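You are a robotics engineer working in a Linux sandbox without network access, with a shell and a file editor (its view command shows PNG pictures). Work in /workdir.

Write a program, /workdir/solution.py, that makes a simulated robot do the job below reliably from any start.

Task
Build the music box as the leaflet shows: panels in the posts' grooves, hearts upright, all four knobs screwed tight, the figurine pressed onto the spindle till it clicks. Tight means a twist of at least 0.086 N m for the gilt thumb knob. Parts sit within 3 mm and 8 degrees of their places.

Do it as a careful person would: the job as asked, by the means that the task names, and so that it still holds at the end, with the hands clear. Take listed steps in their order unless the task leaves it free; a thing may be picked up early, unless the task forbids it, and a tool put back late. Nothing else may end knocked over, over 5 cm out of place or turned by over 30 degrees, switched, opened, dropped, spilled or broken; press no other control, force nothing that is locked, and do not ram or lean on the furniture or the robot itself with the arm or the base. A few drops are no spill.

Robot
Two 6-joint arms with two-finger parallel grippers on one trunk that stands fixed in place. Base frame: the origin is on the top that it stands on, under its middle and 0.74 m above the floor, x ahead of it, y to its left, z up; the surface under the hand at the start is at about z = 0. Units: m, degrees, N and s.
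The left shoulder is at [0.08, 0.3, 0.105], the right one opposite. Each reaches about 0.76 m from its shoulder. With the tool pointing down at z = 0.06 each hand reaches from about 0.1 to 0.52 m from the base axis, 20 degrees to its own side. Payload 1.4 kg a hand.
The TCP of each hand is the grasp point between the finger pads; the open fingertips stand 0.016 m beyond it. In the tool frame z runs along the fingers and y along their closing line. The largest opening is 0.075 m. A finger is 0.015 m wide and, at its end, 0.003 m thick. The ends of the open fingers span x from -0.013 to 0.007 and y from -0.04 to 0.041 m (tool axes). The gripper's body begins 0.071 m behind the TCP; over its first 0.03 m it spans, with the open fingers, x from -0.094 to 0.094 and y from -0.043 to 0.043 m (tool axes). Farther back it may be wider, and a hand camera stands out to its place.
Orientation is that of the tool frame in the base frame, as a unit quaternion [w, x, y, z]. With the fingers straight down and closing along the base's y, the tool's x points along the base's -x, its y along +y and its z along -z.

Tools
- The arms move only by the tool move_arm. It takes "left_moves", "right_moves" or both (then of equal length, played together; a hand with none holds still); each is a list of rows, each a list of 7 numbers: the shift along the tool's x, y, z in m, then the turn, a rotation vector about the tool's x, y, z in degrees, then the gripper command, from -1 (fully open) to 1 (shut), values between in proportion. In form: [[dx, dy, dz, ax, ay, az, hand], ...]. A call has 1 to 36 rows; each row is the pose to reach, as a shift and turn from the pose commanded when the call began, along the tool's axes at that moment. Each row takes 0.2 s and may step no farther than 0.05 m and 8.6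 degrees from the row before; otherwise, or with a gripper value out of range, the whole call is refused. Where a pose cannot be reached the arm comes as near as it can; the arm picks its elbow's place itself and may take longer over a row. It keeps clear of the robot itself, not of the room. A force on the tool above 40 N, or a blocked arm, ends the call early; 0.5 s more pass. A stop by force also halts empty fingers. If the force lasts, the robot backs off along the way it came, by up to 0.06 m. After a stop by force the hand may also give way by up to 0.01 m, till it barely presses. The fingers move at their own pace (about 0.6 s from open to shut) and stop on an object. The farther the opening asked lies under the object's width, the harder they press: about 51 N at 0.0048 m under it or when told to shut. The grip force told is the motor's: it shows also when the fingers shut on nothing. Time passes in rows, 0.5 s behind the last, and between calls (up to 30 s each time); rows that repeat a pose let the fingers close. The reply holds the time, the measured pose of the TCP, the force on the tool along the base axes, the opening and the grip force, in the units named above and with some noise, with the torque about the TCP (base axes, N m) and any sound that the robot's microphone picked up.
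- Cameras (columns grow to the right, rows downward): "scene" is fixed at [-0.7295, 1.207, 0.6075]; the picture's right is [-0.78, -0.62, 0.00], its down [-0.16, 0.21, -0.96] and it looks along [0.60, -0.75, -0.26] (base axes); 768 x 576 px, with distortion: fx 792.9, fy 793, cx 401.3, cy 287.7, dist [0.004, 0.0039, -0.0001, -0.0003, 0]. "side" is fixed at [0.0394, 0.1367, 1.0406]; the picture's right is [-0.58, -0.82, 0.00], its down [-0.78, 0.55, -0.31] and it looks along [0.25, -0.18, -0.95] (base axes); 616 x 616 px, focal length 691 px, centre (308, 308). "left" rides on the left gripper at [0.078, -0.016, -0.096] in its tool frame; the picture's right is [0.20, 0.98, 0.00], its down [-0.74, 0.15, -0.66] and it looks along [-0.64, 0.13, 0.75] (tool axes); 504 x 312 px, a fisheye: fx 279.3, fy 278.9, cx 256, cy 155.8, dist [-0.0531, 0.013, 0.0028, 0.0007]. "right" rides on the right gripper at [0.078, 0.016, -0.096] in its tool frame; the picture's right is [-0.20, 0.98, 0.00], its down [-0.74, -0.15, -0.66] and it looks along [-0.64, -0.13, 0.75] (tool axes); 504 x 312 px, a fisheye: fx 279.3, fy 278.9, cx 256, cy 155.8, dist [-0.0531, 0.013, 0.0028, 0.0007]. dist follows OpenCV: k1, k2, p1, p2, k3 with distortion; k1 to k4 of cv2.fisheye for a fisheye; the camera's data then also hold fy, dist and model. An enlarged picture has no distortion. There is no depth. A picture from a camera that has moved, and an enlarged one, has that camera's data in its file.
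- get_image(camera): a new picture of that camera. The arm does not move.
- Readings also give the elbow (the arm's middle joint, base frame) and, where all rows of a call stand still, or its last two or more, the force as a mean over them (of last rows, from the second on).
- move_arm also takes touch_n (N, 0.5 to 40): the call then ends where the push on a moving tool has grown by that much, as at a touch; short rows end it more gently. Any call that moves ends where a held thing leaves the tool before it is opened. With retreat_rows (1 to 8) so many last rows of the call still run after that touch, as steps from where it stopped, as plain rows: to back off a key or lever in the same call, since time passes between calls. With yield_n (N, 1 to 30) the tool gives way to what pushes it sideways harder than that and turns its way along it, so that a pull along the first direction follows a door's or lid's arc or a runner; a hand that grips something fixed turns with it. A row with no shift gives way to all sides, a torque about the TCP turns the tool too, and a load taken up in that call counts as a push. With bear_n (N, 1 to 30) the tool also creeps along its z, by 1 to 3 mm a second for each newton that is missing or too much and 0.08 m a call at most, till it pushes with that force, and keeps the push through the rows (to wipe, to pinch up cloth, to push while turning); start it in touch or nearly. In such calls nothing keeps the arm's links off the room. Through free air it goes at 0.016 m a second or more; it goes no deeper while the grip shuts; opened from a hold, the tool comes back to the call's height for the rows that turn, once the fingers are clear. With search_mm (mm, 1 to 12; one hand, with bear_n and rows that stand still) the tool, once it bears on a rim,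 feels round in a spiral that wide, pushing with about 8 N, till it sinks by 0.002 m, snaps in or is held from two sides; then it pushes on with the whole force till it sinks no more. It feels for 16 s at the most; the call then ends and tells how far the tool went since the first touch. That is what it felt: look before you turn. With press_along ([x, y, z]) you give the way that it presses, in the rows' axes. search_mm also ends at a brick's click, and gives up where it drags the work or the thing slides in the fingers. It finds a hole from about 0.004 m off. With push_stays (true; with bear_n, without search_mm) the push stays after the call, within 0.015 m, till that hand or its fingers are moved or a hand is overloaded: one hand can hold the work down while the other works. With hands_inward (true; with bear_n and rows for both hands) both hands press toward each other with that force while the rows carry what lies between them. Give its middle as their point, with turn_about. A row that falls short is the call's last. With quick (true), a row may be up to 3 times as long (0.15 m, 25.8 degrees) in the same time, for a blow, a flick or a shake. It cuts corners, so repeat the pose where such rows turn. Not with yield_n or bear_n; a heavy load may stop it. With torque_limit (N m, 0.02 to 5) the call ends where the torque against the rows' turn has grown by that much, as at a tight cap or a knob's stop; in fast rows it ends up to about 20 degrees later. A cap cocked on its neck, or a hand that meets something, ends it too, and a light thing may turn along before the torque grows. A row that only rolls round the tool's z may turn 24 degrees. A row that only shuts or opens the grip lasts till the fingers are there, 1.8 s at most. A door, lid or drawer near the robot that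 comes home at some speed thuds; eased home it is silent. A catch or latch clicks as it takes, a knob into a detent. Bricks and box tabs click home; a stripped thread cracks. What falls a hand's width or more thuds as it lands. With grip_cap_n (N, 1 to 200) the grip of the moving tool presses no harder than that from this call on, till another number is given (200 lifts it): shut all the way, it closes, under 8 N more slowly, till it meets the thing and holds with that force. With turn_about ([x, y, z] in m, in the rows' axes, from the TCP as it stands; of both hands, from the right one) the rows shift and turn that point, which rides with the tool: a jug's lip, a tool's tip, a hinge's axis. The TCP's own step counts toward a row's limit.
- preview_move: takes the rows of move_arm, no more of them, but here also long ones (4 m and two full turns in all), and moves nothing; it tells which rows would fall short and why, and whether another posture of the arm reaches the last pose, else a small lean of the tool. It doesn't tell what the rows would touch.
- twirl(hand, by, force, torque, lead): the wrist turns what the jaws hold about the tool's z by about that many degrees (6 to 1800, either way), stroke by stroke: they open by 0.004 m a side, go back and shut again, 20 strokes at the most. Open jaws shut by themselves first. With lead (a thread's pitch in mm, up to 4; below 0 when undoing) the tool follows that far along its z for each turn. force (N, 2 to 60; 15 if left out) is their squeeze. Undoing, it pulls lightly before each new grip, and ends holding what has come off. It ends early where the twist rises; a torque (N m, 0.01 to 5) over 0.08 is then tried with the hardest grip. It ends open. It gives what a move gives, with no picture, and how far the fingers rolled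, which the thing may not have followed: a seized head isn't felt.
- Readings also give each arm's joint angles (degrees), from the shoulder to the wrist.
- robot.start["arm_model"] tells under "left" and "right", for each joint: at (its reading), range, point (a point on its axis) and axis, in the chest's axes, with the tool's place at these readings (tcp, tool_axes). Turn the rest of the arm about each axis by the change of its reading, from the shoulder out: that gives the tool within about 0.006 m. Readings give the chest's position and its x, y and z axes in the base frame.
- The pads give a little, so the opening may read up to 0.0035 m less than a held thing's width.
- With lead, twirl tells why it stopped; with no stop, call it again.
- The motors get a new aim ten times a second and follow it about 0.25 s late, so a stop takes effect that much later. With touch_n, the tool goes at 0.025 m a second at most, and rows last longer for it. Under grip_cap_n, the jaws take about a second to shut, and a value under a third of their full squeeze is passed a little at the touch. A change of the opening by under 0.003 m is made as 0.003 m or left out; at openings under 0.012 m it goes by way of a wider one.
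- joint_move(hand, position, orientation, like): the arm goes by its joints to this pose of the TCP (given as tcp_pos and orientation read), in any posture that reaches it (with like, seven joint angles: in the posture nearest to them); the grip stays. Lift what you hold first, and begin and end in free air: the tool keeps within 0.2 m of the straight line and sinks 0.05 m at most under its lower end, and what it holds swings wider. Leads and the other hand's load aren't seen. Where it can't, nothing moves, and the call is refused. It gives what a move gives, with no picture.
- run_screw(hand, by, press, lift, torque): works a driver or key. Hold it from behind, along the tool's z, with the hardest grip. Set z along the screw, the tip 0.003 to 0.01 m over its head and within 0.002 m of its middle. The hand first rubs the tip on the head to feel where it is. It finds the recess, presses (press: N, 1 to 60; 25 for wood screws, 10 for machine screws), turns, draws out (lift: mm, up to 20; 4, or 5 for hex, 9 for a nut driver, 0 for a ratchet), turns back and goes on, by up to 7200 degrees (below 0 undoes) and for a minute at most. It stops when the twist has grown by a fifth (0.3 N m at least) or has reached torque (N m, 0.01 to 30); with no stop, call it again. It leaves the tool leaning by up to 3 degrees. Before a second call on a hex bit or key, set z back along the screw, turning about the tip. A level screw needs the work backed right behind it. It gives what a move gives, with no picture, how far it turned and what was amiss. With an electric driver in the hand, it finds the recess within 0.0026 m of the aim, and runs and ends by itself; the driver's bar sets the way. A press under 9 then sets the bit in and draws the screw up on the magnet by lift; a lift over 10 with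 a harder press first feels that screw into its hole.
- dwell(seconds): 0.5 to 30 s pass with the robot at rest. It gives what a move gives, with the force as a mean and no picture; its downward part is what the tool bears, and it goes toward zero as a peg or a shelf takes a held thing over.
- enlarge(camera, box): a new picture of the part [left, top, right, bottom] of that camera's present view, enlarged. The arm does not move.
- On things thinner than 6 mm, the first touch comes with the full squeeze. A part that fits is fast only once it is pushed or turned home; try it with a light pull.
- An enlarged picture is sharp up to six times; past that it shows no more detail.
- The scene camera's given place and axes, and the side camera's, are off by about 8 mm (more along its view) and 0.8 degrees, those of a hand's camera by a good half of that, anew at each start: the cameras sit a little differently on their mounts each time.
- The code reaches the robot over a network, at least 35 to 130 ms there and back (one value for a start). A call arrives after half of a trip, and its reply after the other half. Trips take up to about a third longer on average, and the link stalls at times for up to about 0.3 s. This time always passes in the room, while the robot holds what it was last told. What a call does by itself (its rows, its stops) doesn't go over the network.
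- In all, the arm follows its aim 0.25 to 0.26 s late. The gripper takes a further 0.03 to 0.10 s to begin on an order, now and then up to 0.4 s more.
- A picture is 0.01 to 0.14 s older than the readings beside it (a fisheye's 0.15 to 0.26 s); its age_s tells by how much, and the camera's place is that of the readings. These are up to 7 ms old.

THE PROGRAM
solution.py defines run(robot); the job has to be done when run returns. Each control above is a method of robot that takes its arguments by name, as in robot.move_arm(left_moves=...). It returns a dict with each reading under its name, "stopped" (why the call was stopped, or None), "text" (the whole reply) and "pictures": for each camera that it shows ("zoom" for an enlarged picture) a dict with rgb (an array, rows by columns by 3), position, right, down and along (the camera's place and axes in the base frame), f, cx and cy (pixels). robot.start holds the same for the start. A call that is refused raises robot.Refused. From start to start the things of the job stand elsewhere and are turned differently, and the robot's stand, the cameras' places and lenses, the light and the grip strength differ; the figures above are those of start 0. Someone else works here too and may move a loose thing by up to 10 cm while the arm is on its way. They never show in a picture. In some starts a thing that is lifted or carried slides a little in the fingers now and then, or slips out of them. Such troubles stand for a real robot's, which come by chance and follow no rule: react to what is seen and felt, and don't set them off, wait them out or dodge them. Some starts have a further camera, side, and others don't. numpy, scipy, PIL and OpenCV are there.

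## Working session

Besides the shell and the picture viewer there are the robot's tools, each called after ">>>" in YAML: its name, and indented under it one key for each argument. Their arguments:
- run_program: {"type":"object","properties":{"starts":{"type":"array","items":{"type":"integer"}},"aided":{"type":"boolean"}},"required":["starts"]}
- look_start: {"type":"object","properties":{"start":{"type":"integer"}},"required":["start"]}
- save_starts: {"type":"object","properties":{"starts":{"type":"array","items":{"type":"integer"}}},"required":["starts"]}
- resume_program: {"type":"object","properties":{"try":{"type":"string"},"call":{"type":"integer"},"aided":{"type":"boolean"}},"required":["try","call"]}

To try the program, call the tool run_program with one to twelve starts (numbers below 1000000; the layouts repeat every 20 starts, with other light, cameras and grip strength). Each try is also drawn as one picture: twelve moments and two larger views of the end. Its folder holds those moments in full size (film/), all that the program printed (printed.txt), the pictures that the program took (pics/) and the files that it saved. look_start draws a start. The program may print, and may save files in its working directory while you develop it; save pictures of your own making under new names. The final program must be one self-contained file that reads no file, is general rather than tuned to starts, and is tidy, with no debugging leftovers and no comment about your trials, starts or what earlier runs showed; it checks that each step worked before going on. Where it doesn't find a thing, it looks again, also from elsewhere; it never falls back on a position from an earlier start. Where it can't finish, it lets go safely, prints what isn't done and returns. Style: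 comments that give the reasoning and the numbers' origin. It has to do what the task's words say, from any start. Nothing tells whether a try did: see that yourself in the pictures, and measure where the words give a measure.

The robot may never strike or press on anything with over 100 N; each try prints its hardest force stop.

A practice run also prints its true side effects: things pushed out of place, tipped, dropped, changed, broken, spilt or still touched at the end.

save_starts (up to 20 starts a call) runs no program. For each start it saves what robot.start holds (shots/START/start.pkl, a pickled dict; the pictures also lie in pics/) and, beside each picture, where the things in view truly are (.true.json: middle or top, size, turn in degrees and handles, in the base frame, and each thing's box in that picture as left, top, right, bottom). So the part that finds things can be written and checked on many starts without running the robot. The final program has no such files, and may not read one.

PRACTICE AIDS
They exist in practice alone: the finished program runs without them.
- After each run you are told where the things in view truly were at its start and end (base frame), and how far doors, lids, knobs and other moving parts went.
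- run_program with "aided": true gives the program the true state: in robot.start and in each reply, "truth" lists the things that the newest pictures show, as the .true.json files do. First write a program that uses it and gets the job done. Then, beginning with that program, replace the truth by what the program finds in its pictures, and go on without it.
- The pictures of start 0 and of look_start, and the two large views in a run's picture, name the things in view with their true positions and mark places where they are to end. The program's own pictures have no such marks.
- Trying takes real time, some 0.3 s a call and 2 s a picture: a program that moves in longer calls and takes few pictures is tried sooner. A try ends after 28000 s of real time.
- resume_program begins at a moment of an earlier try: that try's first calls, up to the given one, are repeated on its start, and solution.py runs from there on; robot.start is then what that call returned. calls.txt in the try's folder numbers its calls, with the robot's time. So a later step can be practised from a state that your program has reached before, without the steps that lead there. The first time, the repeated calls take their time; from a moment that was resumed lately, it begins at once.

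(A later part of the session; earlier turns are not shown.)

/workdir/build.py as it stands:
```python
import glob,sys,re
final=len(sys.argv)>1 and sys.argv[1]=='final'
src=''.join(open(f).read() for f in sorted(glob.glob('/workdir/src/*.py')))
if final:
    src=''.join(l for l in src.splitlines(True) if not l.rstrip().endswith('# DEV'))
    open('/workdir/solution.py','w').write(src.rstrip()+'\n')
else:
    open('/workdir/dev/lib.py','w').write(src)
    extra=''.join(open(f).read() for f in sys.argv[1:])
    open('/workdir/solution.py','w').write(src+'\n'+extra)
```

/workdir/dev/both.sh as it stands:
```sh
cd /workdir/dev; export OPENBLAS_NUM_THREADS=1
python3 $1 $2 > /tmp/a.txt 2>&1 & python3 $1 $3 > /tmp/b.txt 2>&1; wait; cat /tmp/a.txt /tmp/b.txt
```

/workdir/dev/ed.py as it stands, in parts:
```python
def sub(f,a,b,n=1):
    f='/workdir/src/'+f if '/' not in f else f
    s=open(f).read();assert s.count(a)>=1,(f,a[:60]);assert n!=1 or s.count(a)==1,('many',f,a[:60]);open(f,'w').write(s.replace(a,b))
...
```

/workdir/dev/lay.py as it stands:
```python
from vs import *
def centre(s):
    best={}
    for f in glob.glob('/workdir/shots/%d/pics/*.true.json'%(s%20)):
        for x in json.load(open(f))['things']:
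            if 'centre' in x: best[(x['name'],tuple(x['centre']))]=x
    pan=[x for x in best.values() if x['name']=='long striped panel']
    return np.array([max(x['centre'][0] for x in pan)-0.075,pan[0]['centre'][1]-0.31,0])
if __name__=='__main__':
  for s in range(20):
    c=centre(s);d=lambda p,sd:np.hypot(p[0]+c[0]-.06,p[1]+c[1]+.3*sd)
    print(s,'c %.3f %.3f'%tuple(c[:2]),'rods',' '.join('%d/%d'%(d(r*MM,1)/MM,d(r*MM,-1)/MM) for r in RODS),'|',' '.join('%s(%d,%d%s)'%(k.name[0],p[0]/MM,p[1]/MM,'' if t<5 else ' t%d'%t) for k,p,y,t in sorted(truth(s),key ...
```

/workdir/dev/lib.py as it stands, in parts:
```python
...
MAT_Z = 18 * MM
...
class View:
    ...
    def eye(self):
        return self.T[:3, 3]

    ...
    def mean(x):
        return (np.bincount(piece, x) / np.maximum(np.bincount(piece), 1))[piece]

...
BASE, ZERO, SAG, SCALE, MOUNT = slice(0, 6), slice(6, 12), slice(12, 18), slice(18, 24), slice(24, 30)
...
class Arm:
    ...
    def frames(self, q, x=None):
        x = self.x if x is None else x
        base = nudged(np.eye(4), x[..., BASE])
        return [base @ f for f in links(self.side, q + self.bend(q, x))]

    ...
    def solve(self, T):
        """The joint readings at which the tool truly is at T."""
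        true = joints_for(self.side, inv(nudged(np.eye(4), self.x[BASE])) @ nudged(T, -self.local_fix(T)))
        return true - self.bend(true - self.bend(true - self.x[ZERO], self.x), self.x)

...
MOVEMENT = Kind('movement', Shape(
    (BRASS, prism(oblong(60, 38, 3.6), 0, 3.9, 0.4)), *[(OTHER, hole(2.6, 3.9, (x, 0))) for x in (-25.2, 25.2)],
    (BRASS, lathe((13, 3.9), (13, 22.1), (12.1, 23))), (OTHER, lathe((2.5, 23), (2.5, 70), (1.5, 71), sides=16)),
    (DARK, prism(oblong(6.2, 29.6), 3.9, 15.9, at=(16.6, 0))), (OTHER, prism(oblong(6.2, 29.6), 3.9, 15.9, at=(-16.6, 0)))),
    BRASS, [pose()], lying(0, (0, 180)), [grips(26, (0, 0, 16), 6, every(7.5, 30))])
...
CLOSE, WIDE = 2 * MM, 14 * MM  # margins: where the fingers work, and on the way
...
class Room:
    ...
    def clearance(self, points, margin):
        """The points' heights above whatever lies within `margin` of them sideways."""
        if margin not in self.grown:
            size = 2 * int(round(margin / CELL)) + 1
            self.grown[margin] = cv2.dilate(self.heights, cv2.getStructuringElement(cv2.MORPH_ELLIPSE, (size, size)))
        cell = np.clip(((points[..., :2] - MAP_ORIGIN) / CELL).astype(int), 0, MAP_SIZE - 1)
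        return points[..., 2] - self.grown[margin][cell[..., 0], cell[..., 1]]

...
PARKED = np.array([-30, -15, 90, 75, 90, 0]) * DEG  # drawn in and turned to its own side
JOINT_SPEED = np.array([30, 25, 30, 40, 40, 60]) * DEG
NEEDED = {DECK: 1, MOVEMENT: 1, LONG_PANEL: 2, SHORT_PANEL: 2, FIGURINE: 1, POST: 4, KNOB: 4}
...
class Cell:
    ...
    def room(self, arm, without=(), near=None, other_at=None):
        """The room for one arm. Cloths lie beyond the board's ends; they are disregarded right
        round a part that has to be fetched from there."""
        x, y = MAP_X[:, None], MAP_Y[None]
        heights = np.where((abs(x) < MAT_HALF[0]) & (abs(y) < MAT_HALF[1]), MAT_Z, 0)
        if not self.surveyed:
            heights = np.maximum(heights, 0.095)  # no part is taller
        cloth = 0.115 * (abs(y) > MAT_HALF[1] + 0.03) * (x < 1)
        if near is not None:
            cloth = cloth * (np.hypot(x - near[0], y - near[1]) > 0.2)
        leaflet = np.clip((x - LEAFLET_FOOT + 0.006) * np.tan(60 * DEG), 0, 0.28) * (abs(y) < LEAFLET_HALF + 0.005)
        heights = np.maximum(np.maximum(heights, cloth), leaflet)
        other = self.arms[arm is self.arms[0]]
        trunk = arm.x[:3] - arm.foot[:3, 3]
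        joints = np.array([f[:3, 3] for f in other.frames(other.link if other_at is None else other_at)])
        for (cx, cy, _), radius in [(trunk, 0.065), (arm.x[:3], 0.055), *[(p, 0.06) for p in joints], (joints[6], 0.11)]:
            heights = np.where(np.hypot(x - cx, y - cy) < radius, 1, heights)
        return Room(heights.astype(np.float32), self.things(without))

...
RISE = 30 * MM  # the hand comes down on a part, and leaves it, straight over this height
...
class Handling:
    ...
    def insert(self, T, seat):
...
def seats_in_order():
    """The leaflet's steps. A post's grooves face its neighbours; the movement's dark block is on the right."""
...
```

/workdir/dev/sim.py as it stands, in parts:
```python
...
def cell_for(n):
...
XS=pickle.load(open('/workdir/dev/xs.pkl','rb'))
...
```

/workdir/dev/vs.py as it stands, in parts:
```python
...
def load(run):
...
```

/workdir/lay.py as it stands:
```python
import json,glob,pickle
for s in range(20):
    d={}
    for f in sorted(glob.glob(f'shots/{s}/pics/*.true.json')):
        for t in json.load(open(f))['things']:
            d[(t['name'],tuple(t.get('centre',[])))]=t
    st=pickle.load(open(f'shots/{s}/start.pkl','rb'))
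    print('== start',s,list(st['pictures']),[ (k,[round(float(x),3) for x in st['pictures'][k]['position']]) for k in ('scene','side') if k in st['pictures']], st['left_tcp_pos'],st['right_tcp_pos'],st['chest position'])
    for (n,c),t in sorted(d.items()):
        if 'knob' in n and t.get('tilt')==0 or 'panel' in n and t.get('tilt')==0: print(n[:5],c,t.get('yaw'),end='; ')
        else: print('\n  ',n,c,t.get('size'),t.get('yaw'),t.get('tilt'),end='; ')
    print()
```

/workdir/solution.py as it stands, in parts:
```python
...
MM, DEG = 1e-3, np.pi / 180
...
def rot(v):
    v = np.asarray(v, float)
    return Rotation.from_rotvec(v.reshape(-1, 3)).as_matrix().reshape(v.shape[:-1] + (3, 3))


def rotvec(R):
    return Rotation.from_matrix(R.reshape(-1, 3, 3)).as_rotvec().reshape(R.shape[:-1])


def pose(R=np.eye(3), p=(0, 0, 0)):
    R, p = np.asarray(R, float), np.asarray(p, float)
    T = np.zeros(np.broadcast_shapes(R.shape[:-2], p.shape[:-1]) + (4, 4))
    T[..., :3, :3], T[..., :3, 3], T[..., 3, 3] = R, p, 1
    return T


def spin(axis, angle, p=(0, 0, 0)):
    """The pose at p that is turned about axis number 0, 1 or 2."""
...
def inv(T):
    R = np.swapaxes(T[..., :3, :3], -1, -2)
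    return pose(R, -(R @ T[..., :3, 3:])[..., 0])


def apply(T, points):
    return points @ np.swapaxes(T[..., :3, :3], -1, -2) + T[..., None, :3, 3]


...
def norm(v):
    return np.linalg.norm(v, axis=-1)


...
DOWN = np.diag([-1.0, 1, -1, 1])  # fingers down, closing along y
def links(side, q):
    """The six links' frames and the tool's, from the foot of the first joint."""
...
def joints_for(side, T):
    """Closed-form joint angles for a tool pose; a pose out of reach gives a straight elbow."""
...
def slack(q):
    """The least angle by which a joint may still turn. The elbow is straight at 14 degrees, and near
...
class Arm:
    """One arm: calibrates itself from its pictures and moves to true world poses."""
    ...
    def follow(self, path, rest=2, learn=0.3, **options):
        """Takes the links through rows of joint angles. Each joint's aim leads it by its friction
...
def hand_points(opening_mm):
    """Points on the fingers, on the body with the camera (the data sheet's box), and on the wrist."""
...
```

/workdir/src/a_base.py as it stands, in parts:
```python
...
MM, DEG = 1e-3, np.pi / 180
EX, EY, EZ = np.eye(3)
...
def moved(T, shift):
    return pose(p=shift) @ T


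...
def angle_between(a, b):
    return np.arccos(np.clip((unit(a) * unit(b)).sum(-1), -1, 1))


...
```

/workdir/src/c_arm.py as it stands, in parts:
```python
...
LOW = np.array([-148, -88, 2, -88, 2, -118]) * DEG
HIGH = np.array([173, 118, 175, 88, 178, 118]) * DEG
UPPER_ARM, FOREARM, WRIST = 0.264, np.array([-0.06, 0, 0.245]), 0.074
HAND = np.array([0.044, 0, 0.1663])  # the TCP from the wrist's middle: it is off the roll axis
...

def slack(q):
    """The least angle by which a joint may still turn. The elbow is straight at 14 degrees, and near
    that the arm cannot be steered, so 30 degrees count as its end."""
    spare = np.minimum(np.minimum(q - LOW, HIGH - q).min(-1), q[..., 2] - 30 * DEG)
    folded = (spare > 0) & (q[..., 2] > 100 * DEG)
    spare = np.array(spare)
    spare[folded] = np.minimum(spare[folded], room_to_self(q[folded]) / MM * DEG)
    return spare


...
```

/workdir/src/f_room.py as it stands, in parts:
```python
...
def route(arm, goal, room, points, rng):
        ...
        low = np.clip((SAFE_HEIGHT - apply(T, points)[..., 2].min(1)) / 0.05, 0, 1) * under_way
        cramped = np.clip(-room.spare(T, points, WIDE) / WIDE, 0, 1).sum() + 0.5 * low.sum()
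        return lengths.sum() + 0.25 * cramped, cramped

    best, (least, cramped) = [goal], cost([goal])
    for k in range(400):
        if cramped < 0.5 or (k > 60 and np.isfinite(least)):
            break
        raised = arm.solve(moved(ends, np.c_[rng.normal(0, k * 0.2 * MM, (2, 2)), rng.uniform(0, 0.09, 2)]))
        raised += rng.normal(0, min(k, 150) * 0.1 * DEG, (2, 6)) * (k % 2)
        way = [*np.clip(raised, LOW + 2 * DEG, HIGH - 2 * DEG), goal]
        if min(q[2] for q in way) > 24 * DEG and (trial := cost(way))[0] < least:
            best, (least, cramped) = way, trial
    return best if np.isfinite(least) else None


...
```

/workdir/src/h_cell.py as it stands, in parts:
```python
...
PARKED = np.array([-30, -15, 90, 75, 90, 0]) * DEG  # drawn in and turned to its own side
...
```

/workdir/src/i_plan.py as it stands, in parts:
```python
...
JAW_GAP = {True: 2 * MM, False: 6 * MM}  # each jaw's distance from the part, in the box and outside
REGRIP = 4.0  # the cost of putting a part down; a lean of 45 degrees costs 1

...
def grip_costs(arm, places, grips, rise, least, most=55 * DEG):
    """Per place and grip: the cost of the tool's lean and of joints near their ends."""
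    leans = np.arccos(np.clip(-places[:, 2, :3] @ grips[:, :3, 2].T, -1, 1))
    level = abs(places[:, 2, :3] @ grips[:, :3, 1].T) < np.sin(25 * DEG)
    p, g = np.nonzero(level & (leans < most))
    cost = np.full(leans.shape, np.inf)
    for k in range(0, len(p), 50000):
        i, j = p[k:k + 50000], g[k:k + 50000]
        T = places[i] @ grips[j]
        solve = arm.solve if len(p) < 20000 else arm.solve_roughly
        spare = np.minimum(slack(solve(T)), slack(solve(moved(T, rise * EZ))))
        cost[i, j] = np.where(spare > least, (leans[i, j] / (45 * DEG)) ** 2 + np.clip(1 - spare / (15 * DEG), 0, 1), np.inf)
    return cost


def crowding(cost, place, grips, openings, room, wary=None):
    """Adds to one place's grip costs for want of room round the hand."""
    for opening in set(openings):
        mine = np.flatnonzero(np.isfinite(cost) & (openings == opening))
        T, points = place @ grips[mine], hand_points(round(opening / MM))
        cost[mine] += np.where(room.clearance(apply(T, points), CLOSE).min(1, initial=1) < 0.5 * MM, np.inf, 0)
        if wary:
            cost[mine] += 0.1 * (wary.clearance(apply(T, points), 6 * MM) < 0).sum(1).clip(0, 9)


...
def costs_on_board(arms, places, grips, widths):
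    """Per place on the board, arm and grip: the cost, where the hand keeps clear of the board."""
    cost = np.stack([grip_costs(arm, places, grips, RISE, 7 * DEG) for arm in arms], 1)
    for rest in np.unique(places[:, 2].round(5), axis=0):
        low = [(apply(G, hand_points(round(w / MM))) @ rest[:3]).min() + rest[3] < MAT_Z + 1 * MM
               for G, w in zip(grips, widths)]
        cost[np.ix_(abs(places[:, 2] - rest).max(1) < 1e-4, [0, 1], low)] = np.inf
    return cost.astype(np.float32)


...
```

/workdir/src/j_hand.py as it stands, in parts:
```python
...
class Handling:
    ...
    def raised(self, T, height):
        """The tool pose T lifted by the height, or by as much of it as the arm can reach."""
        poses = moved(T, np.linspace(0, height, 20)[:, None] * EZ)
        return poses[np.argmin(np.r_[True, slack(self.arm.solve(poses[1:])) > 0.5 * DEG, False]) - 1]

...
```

View /workdir/v/s5.png

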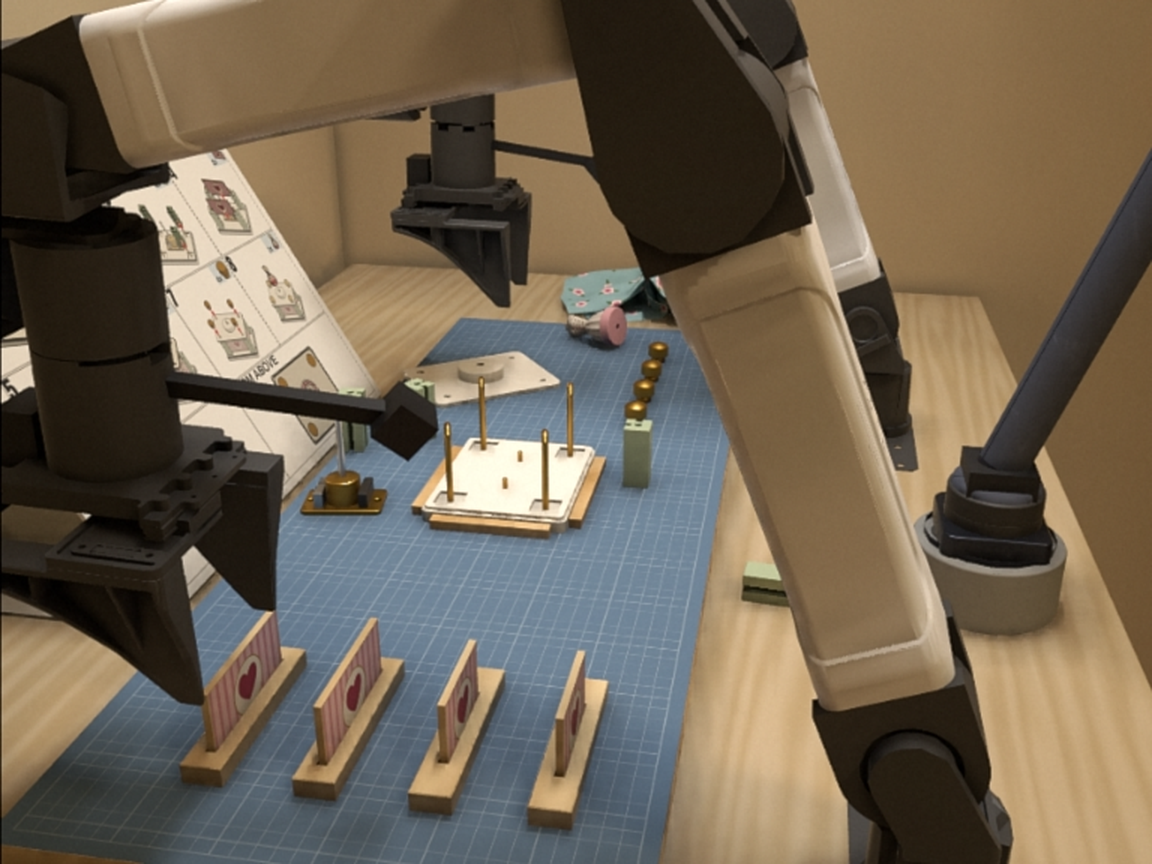

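```bash
cd /workdir/dev; ls -t | head -30; grep -l preview_move *.py; cat $(grep -l preview_move x*.py | tail -1) | head -50; python3 - <<'E'
import pickle,glob,numpy as np
np.set_printoptions(precision=1,suppress=True,linewidth=200)
for r in sorted(glob.glob('/workdir/runs/02[67]_start*')):
    try: v=pickle.load(open(r+'/views.pkl','rb'))
    except: continue
    for h in ('right','left'):
        x=[w['x'] for w in v if w['hand']==h][-1]
        print(r[-12:],h,x[:3]*1e3,np.degrees(x[3:12]))
E
```

```text
d105.py
sim.py
lib.py
x20.py
fs.py
xs.pkl
st.py
sm.sh
xr.py
rs.sh
x11.py
x10.py
x9.py
f4.py
x8.py
f3.py
vs.py
x7.py
t.py
ld.py
x6.py
both.sh
p1.py
x5.py
lay.py
f1.py
ed.py
f2.py
c2.py
col.pkl
lib.py
x20.py
def run(robot):
    arm=Arm(robot,'left');rng=np.random.default_rng(1);out=[]
    # go to a folded posture first
    q0=np.array([50,0,110,50,90,0])*DEG
    arm.follow(np.linspace(arm.link,q0,15)[1:])
    n=0
    while n<330:
        r=rng.uniform(.07,.26);az=rng.uniform(-20,110)*DEG
        p=np.array([r*np.cos(az),-r*np.sin(az),rng.uniform(.012,.07)])
        lean=rng.uniform(0,55)*DEG;d=rng.uniform(-np.pi,np.pi)
        T=pose(rot(lean*np.array([np.cos(d),np.sin(d),0])),p)@spin(2,rng.uniform(-np.pi,np.pi))@DOWN
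        q=joints_for(-1,T)
        if slack(q)<4*DEG or apply(T,hand_points(40))[:,2].min()<0: continue
        n+=1
        path=np.linspace(arm.aim,q,7)[1:]
        local=inv(links(-1,arm.aim)[6])@links(-1,path)[6]
        rows=np.c_[local[:,:3,3],rotvec(local[:,:3,:3])/DEG,np.full(6,0.)]
        try: t=robot.preview_move(left_moves=rows.tolist())['text']
        except robot.Refused as e: t='REF '+str(e)
        out.append((q,t))
    pickle.dump(out,open('prev.pkl','wb'))
s/026_start0 right [-276.7 -229.6   -0.6] [-0.1 -0.7 -0.5  0.   0.6 -0.   1.7 -1.9 -3. ]
s/026_start0 left [-302.   374.1   -0.1] [-0.1 -1.   0.1  0.   0.3  0.  -4.4 -1.3  0.5]
s/026_start1 right [-292.8 -332.6   -1.1] [-0.  -0.9 -0.3  0.   0.3 -0.3 -1.9 -1.3  0.7]
s/026_start1 left [-302.4  269.8    1.3] [ 0.4 -0.5  0.6  0.   0.2 -0.1 -4.4 -1.8 -2.1]
/027_start24 right [-268.7 -226.3   -2.5] [ 0.1 -1.   0.2  0.   0.5  0.3  3.1  0.4 -3.4]
/027_start24 left [-277.7  369.5   -2.1] [-0.  -1.4 -0.2  0.   0.3  0.4  0.8  0.7 -0.3]
/027_start25 right [-290.4 -229.    -2.2] [ 0.  -1.2 -0.1  0.   0.6 -0.2 -1.4 -0.4 -1.9]
/027_start25 left [-294.6  370.8    0. ] [ 0.1 -0.7  0.2  0.   0.5 -0.5 -2.3 -0.7 -0.6]
/027_start26 right [-274.6 -331.4   -2.9] [-0.  -1.3  0.5  0.   0.5 -0.1  1.7  1.2  2.7]
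/027_start26 left [-282.4  269.    -1.5] [ 0.1 -1.1 -0.3  0.   0.   0.4 -0.1  1.2  0.1]
/027_start30 right [-277.7 -230.8   -7.4] [-0.  -0.4 -0.3  0.   0.1 -0.9  2.2 -1.1 -0.3]
/027_start30 left [-271.5  371.5   -2.5] [ 0.1 -1.1 -0.2  0.   0.2  0.5  2.2  0.1  0.5]
```

```bash
cd /workdir/dev; python3 - <<'E'
import pickle,glob,collections
f=glob.glob('/workdir/runs/028*/prev.pkl')[0]
o=pickle.load(open(f,'rb'))
import re
c=collections.Counter(re.sub(r'[-\d.]+','#',t) for q,t in o)
for k,v in c.most_common(6): print(v,k[:400])
E
cat > x21.py <<'E'
def run(robot):
    arm=Arm(robot,'right');rng=np.random.default_rng(1);out=[]
    q0=np.array([60,0,90,70,90,0])*DEG
    arm.follow(np.linspace(arm.link,q0,15)[1:])
    n=0
    while n<400:
        r=rng.uniform(.07,.18);az=rng.uniform(-50,40)*DEG
        p=np.array([r*np.cos(az),r*np.sin(az),rng.uniform(.012,.06)])
        lean=rng.uniform(0,50)*DEG;d=rng.uniform(-np.pi,np.pi)
        T=pose(rot(lean*np.array([np.cos(d),np.sin(d),0])),p)@spin(2,rng.uniform(-np.pi,np.pi))@DOWN
        q=joints_for(1,inv(arm.foot)@T)
        P=apply(T,hand_points(40))
        if slack(q)<4*DEG or P[:,2].min()<0 or not 0.0<norm(P[:,:2]).min()<.09: continue
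        n+=1
        path=np.linspace(arm.aim,q,4)[1:]
        local=inv(links(1,arm.aim)[6])@links(1,path)[6]
        rows=np.c_[local[:,:3,3],rotvec(local[:,:3,:3])/DEG,np.full(3,0.)]
        try: t=robot.preview_move(right_moves=rows.tolist())['text']
        except robot.Refused as e: t='REF '+str(e)
        out.append((q,T,t))
    pickle.dump(out,open('prev.pkl','wb'))
E
cd ..; cp solution.py /tmp/sol_full.py; python3 build.py dev/x21.py
```

```text
184 every row is in reach
40 left hand would fall short: row #, # (row #: the arm would meet the robot's body; short by # m and # degrees; no clear posture reaches the last pose from here)
38 left hand would fall short: row # (row #: the arm would meet the robot's body; short by # m and # degrees; no clear posture reaches the last pose from here; it does with the tool turned by [#, #, #] degrees about the base axes)
21 left hand would fall short: row #, #, # (row #: the arm would meet the robot's body; short by # m and # degrees; no clear posture reaches the last pose from here)
18 left hand would fall short: row #, # (row #: the arm would meet the robot's body; short by # m and # degrees; no clear posture reaches the last pose from here; it does with the tool turned by [#, #, #] degrees about the base axes)
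15 left hand would fall short: row # (row #: the arm would meet the robot's body; short by # m and # degrees; no clear posture reaches the last pose from here)
```

>>> run_program:
  starts: [5]

```text
start 5: the program ran to its end; ended at 29 s after 401 calls; force stops 0; side effects: none; picture: runs/029_start5/film.png
truly, at the start (base frame, m): musical movement middle [0.464, -0.022, 0.054], turned -170.0 degrees; grooved corner post middle [0.446, -0.153, 0.043], turned 152.0 degrees; grooved corner post middle [0.494, -0.124, 0.043], turned 97.0 degrees; grooved corner post middle [0.252, -0.099, 0.043], turned -89.0 degrees; grooved corner post middle [0.136, 0.028, 0.01], turned 84.0 degrees; long striped panel middle [0.42, 0.24, 0.041], turned -90.0 degrees; long striped panel middle [0.36, 0.24, 0.041], turned -90.0 degrees; short striped panel middle [0.3, 0.24, 0.041], turned -90.0 degrees; short striped panel middle [0.24, 0.24, 0.041], turned -90.0 degrees; music box deck middle [0.431, -0.298, 0.027], turned 37.0 degrees; gilt thumb knob middle [0.27, -0.22, 0.028], turned -90.0 degrees; gilt thumb knob middle [0.27, -0.275, 0.028], turned -90.0 degrees; gilt thumb knob middle [0.27, -0.33, 0.028], turned -90.0 degrees; gilt thumb knob middle [0.27, -0.385, 0.028], turned -90.0 degrees; turntable figurine middle [0.346, -0.435, 0.034], turned -21.0 degrees; pink baby t-shirt middle [0.268, 0.476, 0.034], its own corners (two of the hem, then the upper outer ends) [[0.22, 0.437, 0.002], [0.251, 0.454, 0.002], [0.348, 0.425, 0.006], [0.231, 0.566, 0.001]], the middle of its top edge [0.348, 0.519, 0.008], 23% lying open
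truly, at the end (base frame, m): musical movement middle [0.464, -0.022, 0.054], turned -170.0 degrees; grooved corner post middle [0.446, -0.153, 0.043], turned 152.0 degrees; grooved corner post middle [0.494, -0.124, 0.043], turned 97.0 degrees; grooved corner post middle [0.252, -0.099, 0.043], turned -89.0 degrees; grooved corner post middle [0.136, 0.028, 0.01], turned 84.0 degrees; long striped panel middle [0.42, 0.24, 0.041], turned -90.0 degrees; long striped panel middle [0.36, 0.24, 0.041], turned -90.0 degrees; short striped panel middle [0.3, 0.24, 0.041], turned -90.0 degrees; short striped panel middle [0.24, 0.24, 0.041], turned -90.0 degrees; music box deck middle [0.431, -0.298, 0.027], turned 37.0 degrees; gilt thumb knob middle [0.27, -0.22, 0.028], turned -90.0 degrees; gilt thumb knob middle [0.27, -0.275, 0.028], turned -90.0 degrees; gilt thumb knob middle [0.27, -0.33, 0.028], turned -90.0 degrees; gilt thumb knob middle [0.27, -0.385, 0.028], turned -90.0 degrees; turntable figurine middle [0.346, -0.435, 0.034], turned -21.0 degrees; music box plinth middle [0.345, -0.07, 0.055], turned -90.0 degrees
```

```bash
cd /workdir/dev; cat > d106.py <<'E'
from vs import *
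o=pickle.load(open('/workdir/runs/029_start5/prev.pkl','rb'))
bad=np.array(['in reach' not in t for q,T,t in o]);T=np.array([x[1] for x in o])
print(bad.mean())
P=apply(T,hand_points(40))
r=norm(P[...,:2]);z=P[...,2]
# distance to stepped model
def sd(R1,H1,R2,H2,R3):
    d1=np.hypot(np.maximum(r-R1,0),np.maximum(z-H1,0))-np.maximum(np.minimum(R1-r,H1-z),0)
    d2=np.hypot(np.maximum(r-R2,0),np.maximum(z-H2,0))-np.maximum(np.minimum(R2-r,H2-z),0)
    return np.minimum(np.minimum(d1,d2),r-R3).min(1)
for a in [(0.05,0.05,.04,.105,.02),(0.05,1,0,0,0),(0.05,0.05,.04,.15,0)]:
    d=sd(*a)/MM
    print(a)
    for lo in range(-50,45,5):
        m=(d>=lo)&(d<lo+5);print('  %d:%d/%d'%(lo,bad[m].sum(),m.sum()),end='')
    print()
i=np.flatnonzero(bad);d=sd(0.05,1,0,0,0)
for k in i[np.argsort(-d[i])][:12]:
    j=r[k].argmin();print('%.0f'%(r[k,j]/MM),P[k,j]/MM,hand_points(40)[j]/MM,o[k][2][28:110])
E
python3 d106.py
```

```text
0.415
(0.05, 0.05, 0.04, 0.105, 0.02)
  -50:0/0  -45:1/1  -40:7/7  -35:17/17  -30:19/19  -25:16/18  -20:32/41  -15:29/44  -10:12/21  -5:11/24  0:10/33  5:9/32  10:1/23  15:1/24  20:0/22  25:0/17  30:0/18  35:0/11  40:1/9
(0.05, 1, 0, 0, 0)
  -50:44/50  -45:47/59  -40:17/22  -35:13/22  -30:7/17  -25:10/26  -20:10/25  -15:3/21  -10:2/18  -5:7/30  0:2/21  5:2/18  10:0/12  15:1/20  20:0/9  25:0/13  30:1/11  35:0/6  40:0/0
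(0.05, 0.05, 0.04, 0.15, 0)
  -50:0/0  -45:1/1  -40:30/32  -35:41/49  -30:16/21  -25:16/22  -20:16/25  -15:14/27  -10:11/33  -5:7/24  0:5/22  5:7/30  10:0/20  15:1/20  20:0/13  25:0/20  30:0/14  35:0/12  40:1/9
84 [  6.2 -84.1  90.4] [-84. -46. -56.]  row 3 (row 3: the arm would meet the robot's body; short by 0.011 m and 7.0 degre
66 [66.2  2.  21. ] [ 6.3 22.9 16. ]  row 3 (row 3: the arm would meet the robot's body; short by 0.004 m and 1.0 degre
60 [59.4  4.1 24.5] [ 6.3 22.9 16. ]  row 3 (row 3: the arm would meet the robot's body; short by 0.008 m and 1.0 degre
57 [56.3  7.  46.1] [-5.5 22.9 16. ]  row 3 (row 3: the arm would meet the robot's body; short by 0.005 m and 1.0 degre
53 [ 27.7 -45.   98.9] [  7.  46. -56.]  row 3 (row 3: the arm would meet the robot's body; short by 0.019 m and 5.0 degre
51 [50.  -8.5 42.4] [-5.5 22.9 16. ]  row 3 (row 3: the arm would meet the robot's body; short by 0.011 m and 3.0 degre
49 [ -0.7 -49.2  34.8] [-84. -46. -56.]  row 2, 3 (row 2: the arm would meet the robot's body; short by 0.036 m and 19.0 d
49 [ 36.1 -33.5 129.9] [ -94.    0. -125.]  row 3 (row 3: the arm would meet the robot's body; short by 0.011 m and 5.0 degre
47 [ 36.2  30.7 132.3] [-84.  46. -56.]  row 3 (row 3: the arm would meet the robot's body; short by 0.011 m and 4.0 degre
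46 [46.3 -2.2 94.3] [-49.9  46.  -56. ]  row 3 (row 3: the arm would meet the robot's body; short by 0.024 m and 4.0 degre
46 [ 40.1  22.  114.1] [-61.2  46.  -56. ]  row 3 (row 3: the arm would meet the robot's body; short by 0.008 m and 2.0 degre
45 [45.3  3.3 94.3] [ -4.4  46.  -56. ]  row 3 (row 3: the arm would meet the robot's body; short by 0.023 m and 4.0 degre
```

```bash
cd /workdir; cat dev/ed.py; python3 - <<'E'
import sys;sys.path.insert(0,'dev')
from ed import *
sub('h_cell',"""        trunk = arm.x[:3] - arm.foot[:3, 3]
        joints = np.array([f[:3, 3] for f in other.frames(other.link if other_at is None else other_at)])
        for (cx, cy, _), radius in [(trunk, 0.065), (arm.x[:3], 0.055), *[(p, 0.06) for p in joints], (joints[6], 0.11)]:
            heights = np.where(np.hypot(x - cx, y - cy) < radius, 1, heights)
""","""        joints = [f[:3, 3] for f in other.frames(other.link if other_at is None else other_at)]
        trunk = np.mean([each.x[:3] - each.foot[:3, 3] for each in self.arms], 0)
        columns = [(trunk, *step) for step in TRUNK] + [(p, 0.06, 1) for p in joints]
        for (cx, cy, _), radius, top in columns + [(arm.x[:3], 0.055, 1), (joints[6], 0.11, 1)]:
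            heights = np.maximum(heights, top * (np.hypot(x - cx, y - cy) < radius))
""")
sub('h_cell',"""JOINT_SPEED =""","""TRUNK = (0.065, 0.065), (0.052, 0.12), (0.034, 1)  # radius and top of its steps, with the robot's own margin
JOINT_SPEED =""")
E
python3 build.py; sh dev/both.sh sim.py "105 125 145 165 185 205 225 5 25 45" "106 126 146 110 130 150 116 136 117 137"
```

```text
def sub(f,a,b,n=1):
    f='/workdir/src/'+f if '/' not in f else f
    s=open(f).read();assert s.count(a)>=1,(f,a[:60]);assert n!=1 or s.count(a)==1,('many',f,a[:60]);open(f,'w').write(s.replace(a,b))
def between(f,a,b,new):
    f='/workdir/src/'+f if '/' not in f else f
    s=open(f).read();i=s.index(a);j=s.index(b,i+1) if b else len(s);open(f,'w').write(s[:i]+new+s[j:])
105:|p FAIL |f R0>0 R40>44 R7>7 8s
125:|p L9>9 L40>49 R20>20 |f R0>0 R40>44 R7>7 8s
145:|p L9>9 L40>49 R20>20 |f R0>0 R40>44 R7>7 8s
165:|m FAIL |p R19>19 L9>9 |p R9>9 L50>39 |f R0>0 R40>44 R14>14 8s
185:|m FAIL |p R19>19 L9>9 |p R9>9 L50>39 |f R0>0 R40>44 L14>14 8s
205:|p L9>9 L40>49 R20>20 |f R0>0 R40>44 R7>7 8s
225:|p L9>9 L40>49 R20>20 |f R0>0 R40>44 R7>7 8s
5: ||p L9>9 L39>50 R9>9 |f R0>0 R40>44 R14>14 8s
25: |p L9>9 L39>50 L20>20 |f R0>0 R40>44 R14>14 8s
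45: |m FAIL |p R9>9 L50>39 |f R0>0 R40>44 R15>14 8s
106:|p R0>0 R39>50 R9>9  7s
126:|p L40>50 L10>10  7s
146:|p R40>49 R9>9  6s
110:|p L9>10 L39>50 R9>9  7s
130:|p L9>10 R40>49 R20>20  7s
150:|p L9>10 R39>50 R20>20  7s
116:|p L40>50 L20>20 |f R0>0 R40>43 L14>14 8s
136:|p R40>50 R20>20 |f R0>0 R40>44 R15>14 7s
117:|p R40>50 R9>9 |f R13>20 R40>43 R7>7 8s
137:|p R40>50 R9>9 |f R13>20 R40>43 R7>7 8sTraceback (most recent call last):
  File "<stdin>", line 3, in <module>
  File "/workdir/dev/ed.py", line 3, in sub
    s=open(f).read();assert s.count(a)>=1,(f,a[:60]);assert n!=1 or s.count(a)==1,('many',f,a[:60]);open(f,'w').write(s.replace(a,b))
      ~~~~^^^
FileNotFoundError: [Errno 2] No such file or directory: '/workdir/src/h_cell'
```

```bash
cd /workdir; python3 - <<'E'
import sys;sys.path.insert(0,'dev')
from ed import *
sub('h_cell.py',"""        trunk = arm.x[:3] - arm.foot[:3, 3]
        joints = np.array([f[:3, 3] for f in other.frames(other.link if other_at is None else other_at)])
        for (cx, cy, _), radius in [(trunk, 0.065), (arm.x[:3], 0.055), *[(p, 0.06) for p in joints], (joints[6], 0.11)]:
            heights = np.where(np.hypot(x - cx, y - cy) < radius, 1, heights)
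""","""        joints = [f[:3, 3] for f in other.frames(other.link if other_at is None else other_at)]
        trunk = np.mean([each.x[:3] - each.foot[:3, 3] for each in self.arms], 0)
        columns = [(trunk, *step) for step in TRUNK] + [(p, 0.06, 1) for p in joints]
        for (cx, cy, _), radius, top in columns + [(arm.x[:3], 0.055, 1), (joints[6], 0.11, 1)]:
            heights = np.maximum(heights, top * (np.hypot(x - cx, y - cy) < radius))
""")
sub('h_cell.py',"""JOINT_SPEED =""","""TRUNK = (0.065, 0.065), (0.052, 0.12), (0.034, 1)  # radius and top of its steps, with the robot's own margin
JOINT_SPEED =""")
E
python3 build.py; cd dev; cat > d105.py <<'E'
from sim import *
n=int(sys.argv[1]);c=cell_for(n%20);rng=np.random.default_rng(n)
for a in c.arms:
    x=XS[rng.integers(len(XS))].copy();x[:3]+=a.x[:3];a.x=x
    if n>=100: off=rng.choice([-6,6]);a.x[0]+=4*MM*(off-a.x[ZERO][3]/DEG);a.x[9]=off*DEG
    a.link=PARKED.copy();print(a.name,a.x[:3]/MM,a.x[3:12]/DEG)
for part in c.parts:
  if part.kind is MOVEMENT:
    k=part.kind
    for P in (part.T,seats_in_order()[0][0].poses[0]):
      print(P[:3,3]/MM,P[:3,0])
      for a in c.arms:
        T=P@k.grips
        lean=angle_between(T[:,:3,2],-EZ)/DEG
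        q=a.solve(T);q2=a.solve(moved(T,RISE*EZ))
        room=c.room(a,[part],part.middle,PARKED)
        cl=room.clearance(apply(T,hand_points(38)),CLOSE).min(1)
        for i in range(len(T)):
            if slack(q[i])>-10*DEG: print(a.name,i,'lean %.0f'%lean[i],q[i]/DEG,'slack %.1f %.1f cl %.0f'%(slack(q[i])/DEG,slack(q2[i])/DEG,cl[i]/MM))
E
python3 d105.py 45; python3 sim.py 105 45
```

```text
right [-302.7 -225.1   -1.9] [ 0.  -0.9 -0.   0.   0.7 -0.7 -3.9 -1.3  0.6]
left [-275.3  369.4   -2. ] [ 0.1 -1.5  0.5  0.   0.5 -0.1  1.7  1.2  2.8]
[119.   48.   18.5] [-1.  -0.2  0. ]
right 9 lean 30 [ 35.4  36.1  78.   42.8 103.   21.7] slack 45.2 38.8 cl -16
right 10 lean 23 [34.2 43.4 63.8 56.6 99.7 21.9] slack 31.4 24.5 cl -5
right 11 lean 15 [33.1 53.7 44.3 72.7 96.6 21.7] slack 14.3 1.3 cl 1
left 5 lean 8 [  45.4   46.6   58.5   68.6   93.9 -127.9] slack -9.9 -10.0 cl 10
left 6 lean 15 [  47.6   42.    68.8   58.8  100.4 -126.3] slack -8.3 -8.4 cl 1
left 7 lean 23 [  49.8   38.8   77.2   49.8  107.1 -125.2] slack -7.2 -7.2 cl -5
left 8 lean 30 [  51.9   36.8   84.4   41.1  114.  -124.5] slack -6.5 -6.6 cl -16
left 9 lean 30 [ 43.8  44.   62.6  52.3 111.7  46.6] slack 32.6 25.7 cl -16
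left 10 lean 23 [ 41.6  50.2  50.   63.1 105.3  46.1] slack 20.0 10.3 cl -5
left 11 lean 15 [39.5 60.6 30.1 77.5 99.2 45.2] slack 0.1 -16.4 cl 1
[ 0.  0. 31.] [ 0. -1.  0.]
right 2 lean 15 [ 36.9  27.7  84.9  81.2 102.7 126.9] slack -8.9 -8.9 cl 9
right 3 lean 8 [ 33.9  23.2  91.5  74.2  97.  123.3] slack -5.3 -5.2 cl 5
right 4 lean 0 [ 30.8  19.6  97.6  67.6  90.8 120. ] slack -2.0 -1.9 cl -1
right 5 lean 8 [ 27.5  16.7 103.2  61.4  84.2 116.9] slack 1.1 1.1 cl -7
right 6 lean 15 [ 24.3  14.7 108.4  55.5  77.3 114.3] slack 3.7 3.8 cl -23
right 7 lean 23 [ 21.1  13.6 113.   49.8  70.  111.9] slack 6.1 6.1 cl -19
right 8 lean 30 [ 18.1  13.3 117.3  44.1  62.6 109.9] slack 8.1 8.1 cl -21
right 9 lean 30 [ 30.   14.8 104.9  48.9  65.2 -57. ] slack 39.1 32.5 cl 8
right 10 lean 23 [ 33.1  17.9  99.4  54.6  72.1 -55.4] slack 33.4 26.8 cl 8
right 11 lean 15 [ 36.2  21.7  93.6  60.4  78.7 -53.6] slack 27.6 21.0 cl 9
right 12 lean 8 [ 39.   26.1  87.4  66.5  84.9 -51.5] slack 21.5 15.0 cl 5
right 13 lean 0 [ 41.6  31.   80.7  72.8  90.7 -49.2] slack 15.2 8.6 cl -1
right 14 lean 8 [ 43.9  36.6  73.6  79.6  96.1 -46.7] slack 8.4 1.8 cl -7
right 15 lean 15 [ 45.9  42.7  65.9  86.9 101.  -44. ] slack 1.1 -5.6 cl -23
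right 16 lean 23 [ 47.7  49.5  57.3  94.8 105.6 -41. ] slack -6.8 -13.7 cl -19
left 0 lean 30 [ 49.1  28.3  85.4  40.2  68.3 -39.6] slack 47.8 41.3 cl 8
left 1 lean 23 [ 51.1  33.8  75.2  50.8  73.5 -39.5] slack 37.2 30.5 cl 8
left 2 lean 15 [ 53.   40.5  63.3  61.9  78.5 -39. ] slack 26.1 18.9 cl 9
left 3 lean 8 [ 54.7  49.   48.4  74.3  83.2 -38.2] slack 13.7 4.8 cl 5
105:|p FAIL |f R0>0 R40>44 R7>7 8s
45: |m FAIL |p L9>9 L40>49 R20>20 |f R0>0 R40>44 R15>14 9s
```

```bash
cd /workdir; python3 - <<'E'
import sys;sys.path.insert(0,'dev')
from ed import *
sub('c_arm.py','''def slack(q):
    """The least angle by which a joint may still turn. The elbow is straight at 14 degrees, and near
    that the arm cannot be steered, so 30 degrees count as its end."""
    spare = np.minimum(np.minimum(q - LOW, HIGH - q).min(-1), q[..., 2] - 30 * DEG)
''','''def slack(q, straightest=WORKING_ELBOW):
    """The least angle by which a joint may still turn; a millimetre of room to itself counts as a degree."""
    spare = np.minimum(np.minimum(q - LOW, HIGH - q).min(-1), q[..., 2] - straightest)
''')
sub('c_arm.py','''UPPER_ARM, FOREARM''','''# The elbow is straight at 14 degrees. Near that the tool cannot be steered finely, but it can pass.
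WORKING_ELBOW, PASSING_ELBOW = 30 * DEG, 20 * DEG
UPPER_ARM, FOREARM''')
sub('i_plan.py','slack(solve(moved(T, rise * EZ))))','slack(solve(moved(T, rise * EZ)), PASSING_ELBOW))')
sub('j_hand.py','slack(self.arm.solve(poses[1:])) > 0.5 * DEG','slack(self.arm.solve(poses[1:]), PASSING_ELBOW) > 2 * DEG')
sub('f_room.py','''        raised = arm.solve(moved(ends, np.c_[rng.normal(0, k * 0.2 * MM, (2, 2)), rng.uniform(0, 0.09, 2)]))
''','''        rise = rng.uniform(0, 0.09, 2)
        raised = arm.solve(moved(ends, np.c_[rng.normal(0, k * 0.2 * MM, (2, 2)), rise]))
        # Where straight up is out of reach, the shoulder alone swings the hand up, half a metre out.
        swung = np.array([start, goal]) - np.outer(rise / 0.5, np.eye(6)[1])
        raised = np.where(raised[:, 2:3] < WORKING_ELBOW, swung, raised)
''')
sub('f_room.py','min(q[2] for q in way) > 24 * DEG','min(q[2] for q in way) > PASSING_ELBOW')
E
python3 build.py; cd dev; sed -i 's/if part.kind is MOVEMENT:/if part.kind is POST and abs(part.T[2,2])<.9:/; s/for P in (part.T,seats_in_order()\[0\]\[0\].poses\[0\]):/for P in (part.T,):/; s/hand_points(38)/hand_points(32)/; s/if slack(q\[i\])>-10\*DEG:/if slack(q[i])>0 and lean[i]<55 and abs(T[i,2,1])<.4 and cl[i]>-.02:/' d105.py; python3 d105.py 105; sh both.sh sim.py "105 45" "165 185"
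```

```text
right [-258.8 -231.    -1.6] [ 0.  -1.1 -0.1  0.   0.7  0.2  6.   0.4 -1.8]
left [-261.2  369.6   -1.9] [-0.1 -0.7 -0.3  0.   0.2 -0.8  6.  -2.  -3.3]
[-184.1   95.4   10. ] [0.1 1.  0. ]
right 106 lean 40 [  66.3   25.4  100.6   62.2   50.8 -111. ] slack 7.0 6.9 cl -9
right 107 lean 30 [  71.    20.9  103.8   56.3   59.3 -103.2] slack 14.8 14.7 cl 1
right 108 lean 20 [ 76.1  18.  106.1  52.2  68.7 -96.5] slack 21.5 21.4 cl -5
right 128 lean 20 [ 62.9  26.1 102.3  52.7  70.   69.2] slack 35.3 29.1 cl -5
right 129 lean 30 [59.4 31.5 99.2 56.5 61.6 63.5] slack 31.5 25.5 cl -4
right 130 lean 40 [56.6 37.9 95.5 61.7 53.9 57.2] slack 26.3 20.7 cl -12
left 108 lean 20 [  73.2    9.6  117.7   54.9   73.  -110.7] slack 7.3 7.2 cl -5
left 128 lean 20 [ 59.7  21.8 109.7  55.   75.5  55.4] slack 33.0 26.5 cl -5
left 129 lean 30 [ 56.5  28.9 104.9  61.   68.8  49.6] slack 27.0 21.0 cl -4
left 130 lean 40 [53.9 36.6 99.7 67.8 63.  43.5] slack 20.2 14.6 cl -12
105:|p FAIL |f R0>0 R40>44 R7>7 8s
45: |p R9>9 L49>39 |f R0>0 R40>44 R15>14 8s
165:|m L14>14 L14>14 |p L9>9 L39>50 R20>20 |f R0>0 R40>44 R14>14 9s
185:|m L14>14 L14>14 |p L9>9 L39>50 R20>20 |f R0>0 R40>44 L14>14 9s
```

```bash
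cd /workdir; python3 - <<'E'
import sys;sys.path.insert(0,'dev')
from ed import *
sub('i_plan.py','< MAT_Z + 1 * MM\n','< MAT_Z + GRAZE\n')
sub('i_plan.py','.min(1, initial=1) < 0.5 * MM, np.inf, 0)','.min(1, initial=1) < GRAZE, np.inf, 0)')
sub('i_plan.py','REGRIP = 4.0','GRAZE = 0.5 * MM  # the least room under the hand\nREGRIP = 4.0')
E
python3 build.py; cd dev; python3 sim.py 105; (time sh both.sh sim.py "$(seq -s ' ' 200 229)" "$(seq -s ' ' 230 259)") 2>&1 | grep -E 'FAIL|real|rror|^[0-9]+:.*\|[mdls]'
```

```text
105:|p R30>30 R40>49 R20>20 |f R0>0 R40>44 R7>7 9s
200:|m L0>0 R7>7  7s
207:|m FAIL |f R16>14 R40>43 R15>14 7s
214:|m L14>14 R14>14  7s
219:|m L14>14 L7>7 |s FAIL |f R0>0 R40>44 R14>14 8s
220:|m L14>14 R7>7  6s
227:|m FAIL |f R16>14 R40>43 R15>14 7s
234:|m R0>0 R7>7  7s
238:|m L0>0 L7>7  7s
239:|m L14>14 L7>7 |s FAIL |f R14>14 L40>44 L15>14 8s
240:|m L14>14 R7>7  7s
243:|m L22>22 L14>14 |p L0>0 R19>19 |f R8>14 L40>43 L14>14 8s
245:|m FAIL |p R19>19 R19>19 |p R0>0 L39>49 R29>29 |f R0>0 R40>44 R15>14 9s
254:|m L7>7 R14>14  7s
258:|m L0>0 L7>7  6s
259:|m L7>7 L7>7 |f R0>0 R40>43 L7>7 8s
real	3m40.531s
```

```bash
cd /workdir/dev; cat > d105.py <<'E'
from sim import *
n=int(sys.argv[1]);c=cell_for(n%20);rng=np.random.default_rng(n);K=eval(sys.argv[2])
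for a in c.arms:
    x=XS[rng.integers(len(XS))].copy();x[:3]+=a.x[:3];a.x=x
    if n>=100: off=rng.choice([-6,6]);a.x[0]+=4*MM*(off-a.x[ZERO][3]/DEG);a.x[9]=off*DEG
    a.link=PARKED.copy();print(a.name,a.x[:3]/MM,a.x[3:12]/DEG)
for part in c.parts:
  if part.kind is K:
    k=part.kind
    for P in (part.T,*[s.poses[0] for g in seats_in_order() for s in g if s.kind is K and K is not MOVEMENT]):
      print(P[:3,3]/MM,P[:3,0])
      for a in c.arms:
        T=P@k.grips
        lean=angle_between(T[:,:3,2],-EZ)/DEG
        q=a.solve(T);q2=a.solve(moved(T,(RISE if P is part.T else .059)*EZ))
        room=c.room(a,[part],part.middle,PARKED)
        cl=room.clearance(apply(T,hand_points(round(k.widths[0]/MM+12))),CLOSE).min(1)
        for i in range(len(T)):
            if slack(q[i])>-6*DEG and (lean[i]>20 or K is MOVEMENT): print(a.name,i,'lean %.0f'%lean[i],q[i]/DEG,'slack %.1f %.1f cl %.0f'%(slack(q[i])/DEG,slack(q2[i],PASSING_ELBOW)/DEG,cl[i]/MM))
E
python3 d105.py 207 MOVEMENT; python3 d105.py 245 MOVEMENT;  python3 d105.py 219 SHORT_PANEL | cut -c1-100 | tail -32
```

```text
right [-308.8 -130.2    1.3] [ 0.4 -0.5  0.6  0.   0.2 -0.1 -6.  -1.8 -2.1]
left [-306.8  469.    -1.6] [ 0.  -1.1 -0.1  0.   0.7  0.2 -6.   0.4 -1.8]
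[143.  173.   18.5] [-0.2 -1.   0. ]
right 9 lean 30 [ 29.4  53.7  47.   64.2  69.9 -41.8] slack 17.0 15.4 cl -13
left 16 lean 23 [ 21.6  63.1  33.4  85.4  67.  102.3] slack 2.6 -10.7 cl 9
left 17 lean 30 [ 19.6  60.7  41.6  79.2  59.4 100.7] slack 8.8 0.4 cl 9
right [-309.2 -230.4   -1.9] [-0.1 -0.7 -0.3  0.   0.2 -0.8 -6.  -2.  -3.3]
left [-309.9  370.    -2.9] [ 0.1 -0.8  0.2  0.   0.3 -0.5 -6.  -0.5  0. ]
[119.   48.   18.5] [-1.  -0.2  0. ]
right 9 lean 30 [ 35.6  37.6  74.4  46.1 103.9  25.7] slack 41.9 35.5 cl -16
right 10 lean 23 [ 34.5  45.3  59.3  60.4 100.5  25.8] slack 27.6 20.4 cl -5
right 11 lean 15 [33.4 57.1 36.8 78.2 97.3 25.6] slack 6.8 -6.0 cl 1
left 9 lean 30 [ 41.   51.6  49.5  65.1 112.9  46.9] slack 19.5 14.7 cl -16
left 10 lean 23 [ 39.   63.5  25.4  82.1 106.8  46.7] slack -4.6 -5.8 cl -5
right 1 lean 38 [ 69.7  25.8  85.6  47.3 125.5  64.2] slack 40.7 27.5 cl 29
right 2 lean 30 [ 66.8  28.1  80.2  52.5 118.   62.8] slack 35.5 21.8 cl 29
right 3 lean 23 [ 63.9  31.2  74.3  57.9 110.8  61.2] slack 30.1 15.8 cl 29
right 22 lean 23 [  74.6   26.4   88.9   52.   112.3 -107.5] slack 10.5 10.4 cl 29
right 23 lean 30 [  77.2   26.    93.1   47.1  119.9 -105.6] slack 12.4 12.2 cl 29
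right 24 lean 38 [  79.5   26.3   96.9   42.4  127.5 -104. ] slack 14.0 13.8 cl 29
right 25 lean 45 [  81.5   27.2  100.1   37.7  135.1 -102.8] slack 15.2 15.0 cl 29
left 0 lean 45 [ 53.5  -4.5 125.6  33.6 124.1  43.8] slack 49.4 40.6 cl 29
left 1 lean 38 [ 50.1  -1.4 119.6  41.  117.2  43.5] slack 47.0 33.5 cl 29
left 2 lean 30 [ 46.8   2.4 113.4  48.  110.7  42.7] slack 40.0 26.6 cl 29
left 3 lean 23 [ 43.8   6.8 107.   54.8 104.6  41.4] slack 33.2 19.9 cl 29
left 24 lean 38 [  62.6   -3.9  134.1   35.8  122.  -123.1] slack -5.1 -5.3 cl 29
left 25 lean 45 [  65.5   -3.4  139.    27.3  129.4 -122.6] slack -4.6 -4.9 cl 29
[  0. -48.  31.] [1. 0. 0.]
right 0 lean 45 [ 67.1   4.2 116.6  31.8 131.4  58.4] slack 46.6 42.9 cl 29
right 1 lean 38 [ 63.6   6.  111.9  37.1 123.8  57.2] slack 50.9 37.6 cl 29
right 2 lean 30 [ 60.1   8.6 106.9  42.4 116.4  55.6] slack 45.6 32.4 cl 29
right 3 lean 23 [ 56.8  11.8 101.7  47.6 109.3  53.8] slack 40.4 27.1 cl 29
right 9 lean 23 [41.7 42.5 64.5 84.5 76.  38.3] slack 3.5 -11.0 cl 29
right 10 lean 30 [40.2 49.3 56.9 92.1 71.9 34.9] slack -4.1 -19.4 cl 15
right 22 lean 23 [  69.7    6.8  115.    43.8  111.7 -112.7] slack 5.3 5.1 cl 29
right 23 lean 30 [  73.     6.4  119.2   38.5  119.2 -110.3] slack 7.7 7.5 cl 29
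right 24 lean 38 [  76.     6.9  123.1   33.2  126.9 -108.3] slack 9.7 9.5 cl 29
right 25 lean 45 [  78.7    8.2  126.5   27.7  134.6 -106.7] slack 11.3 11.0 cl 29
left 0 lean 45 [ 62.6  14.1 104.3  42.3 128.2  53.9] slack 45.7 32.8 cl 29
left 1 lean 38 [ 59.6  16.4  98.4  49.2 121.   53.6] slack 38.8 25.8 cl 29
left 2 lean 30 [ 56.7  19.5  92.2  55.9 113.9  52.8] slack 32.1 18.9 cl 29
left 3 lean 23 [ 53.9  23.3  85.5  62.6 107.2  51.5] slack 25.4 12.0 cl 29
left 22 lean 23 [  64.7   16.6  102.    56.4  109.4 -117.2] slack 0.8 0.6 cl 29
left 23 lean 30 [  67.5   15.6  107.1   49.9  116.7 -115.6] slack 2.4 2.2 cl 29
left 24 lean 38 [  70.    15.3  111.8   43.3  124.1 -114.6] slack 3.4 3.2 cl 29
left 25 lean 45 [  72.2   16.   116.1   36.3  131.6 -114.2] slack 3.8 3.5 cl 29
```

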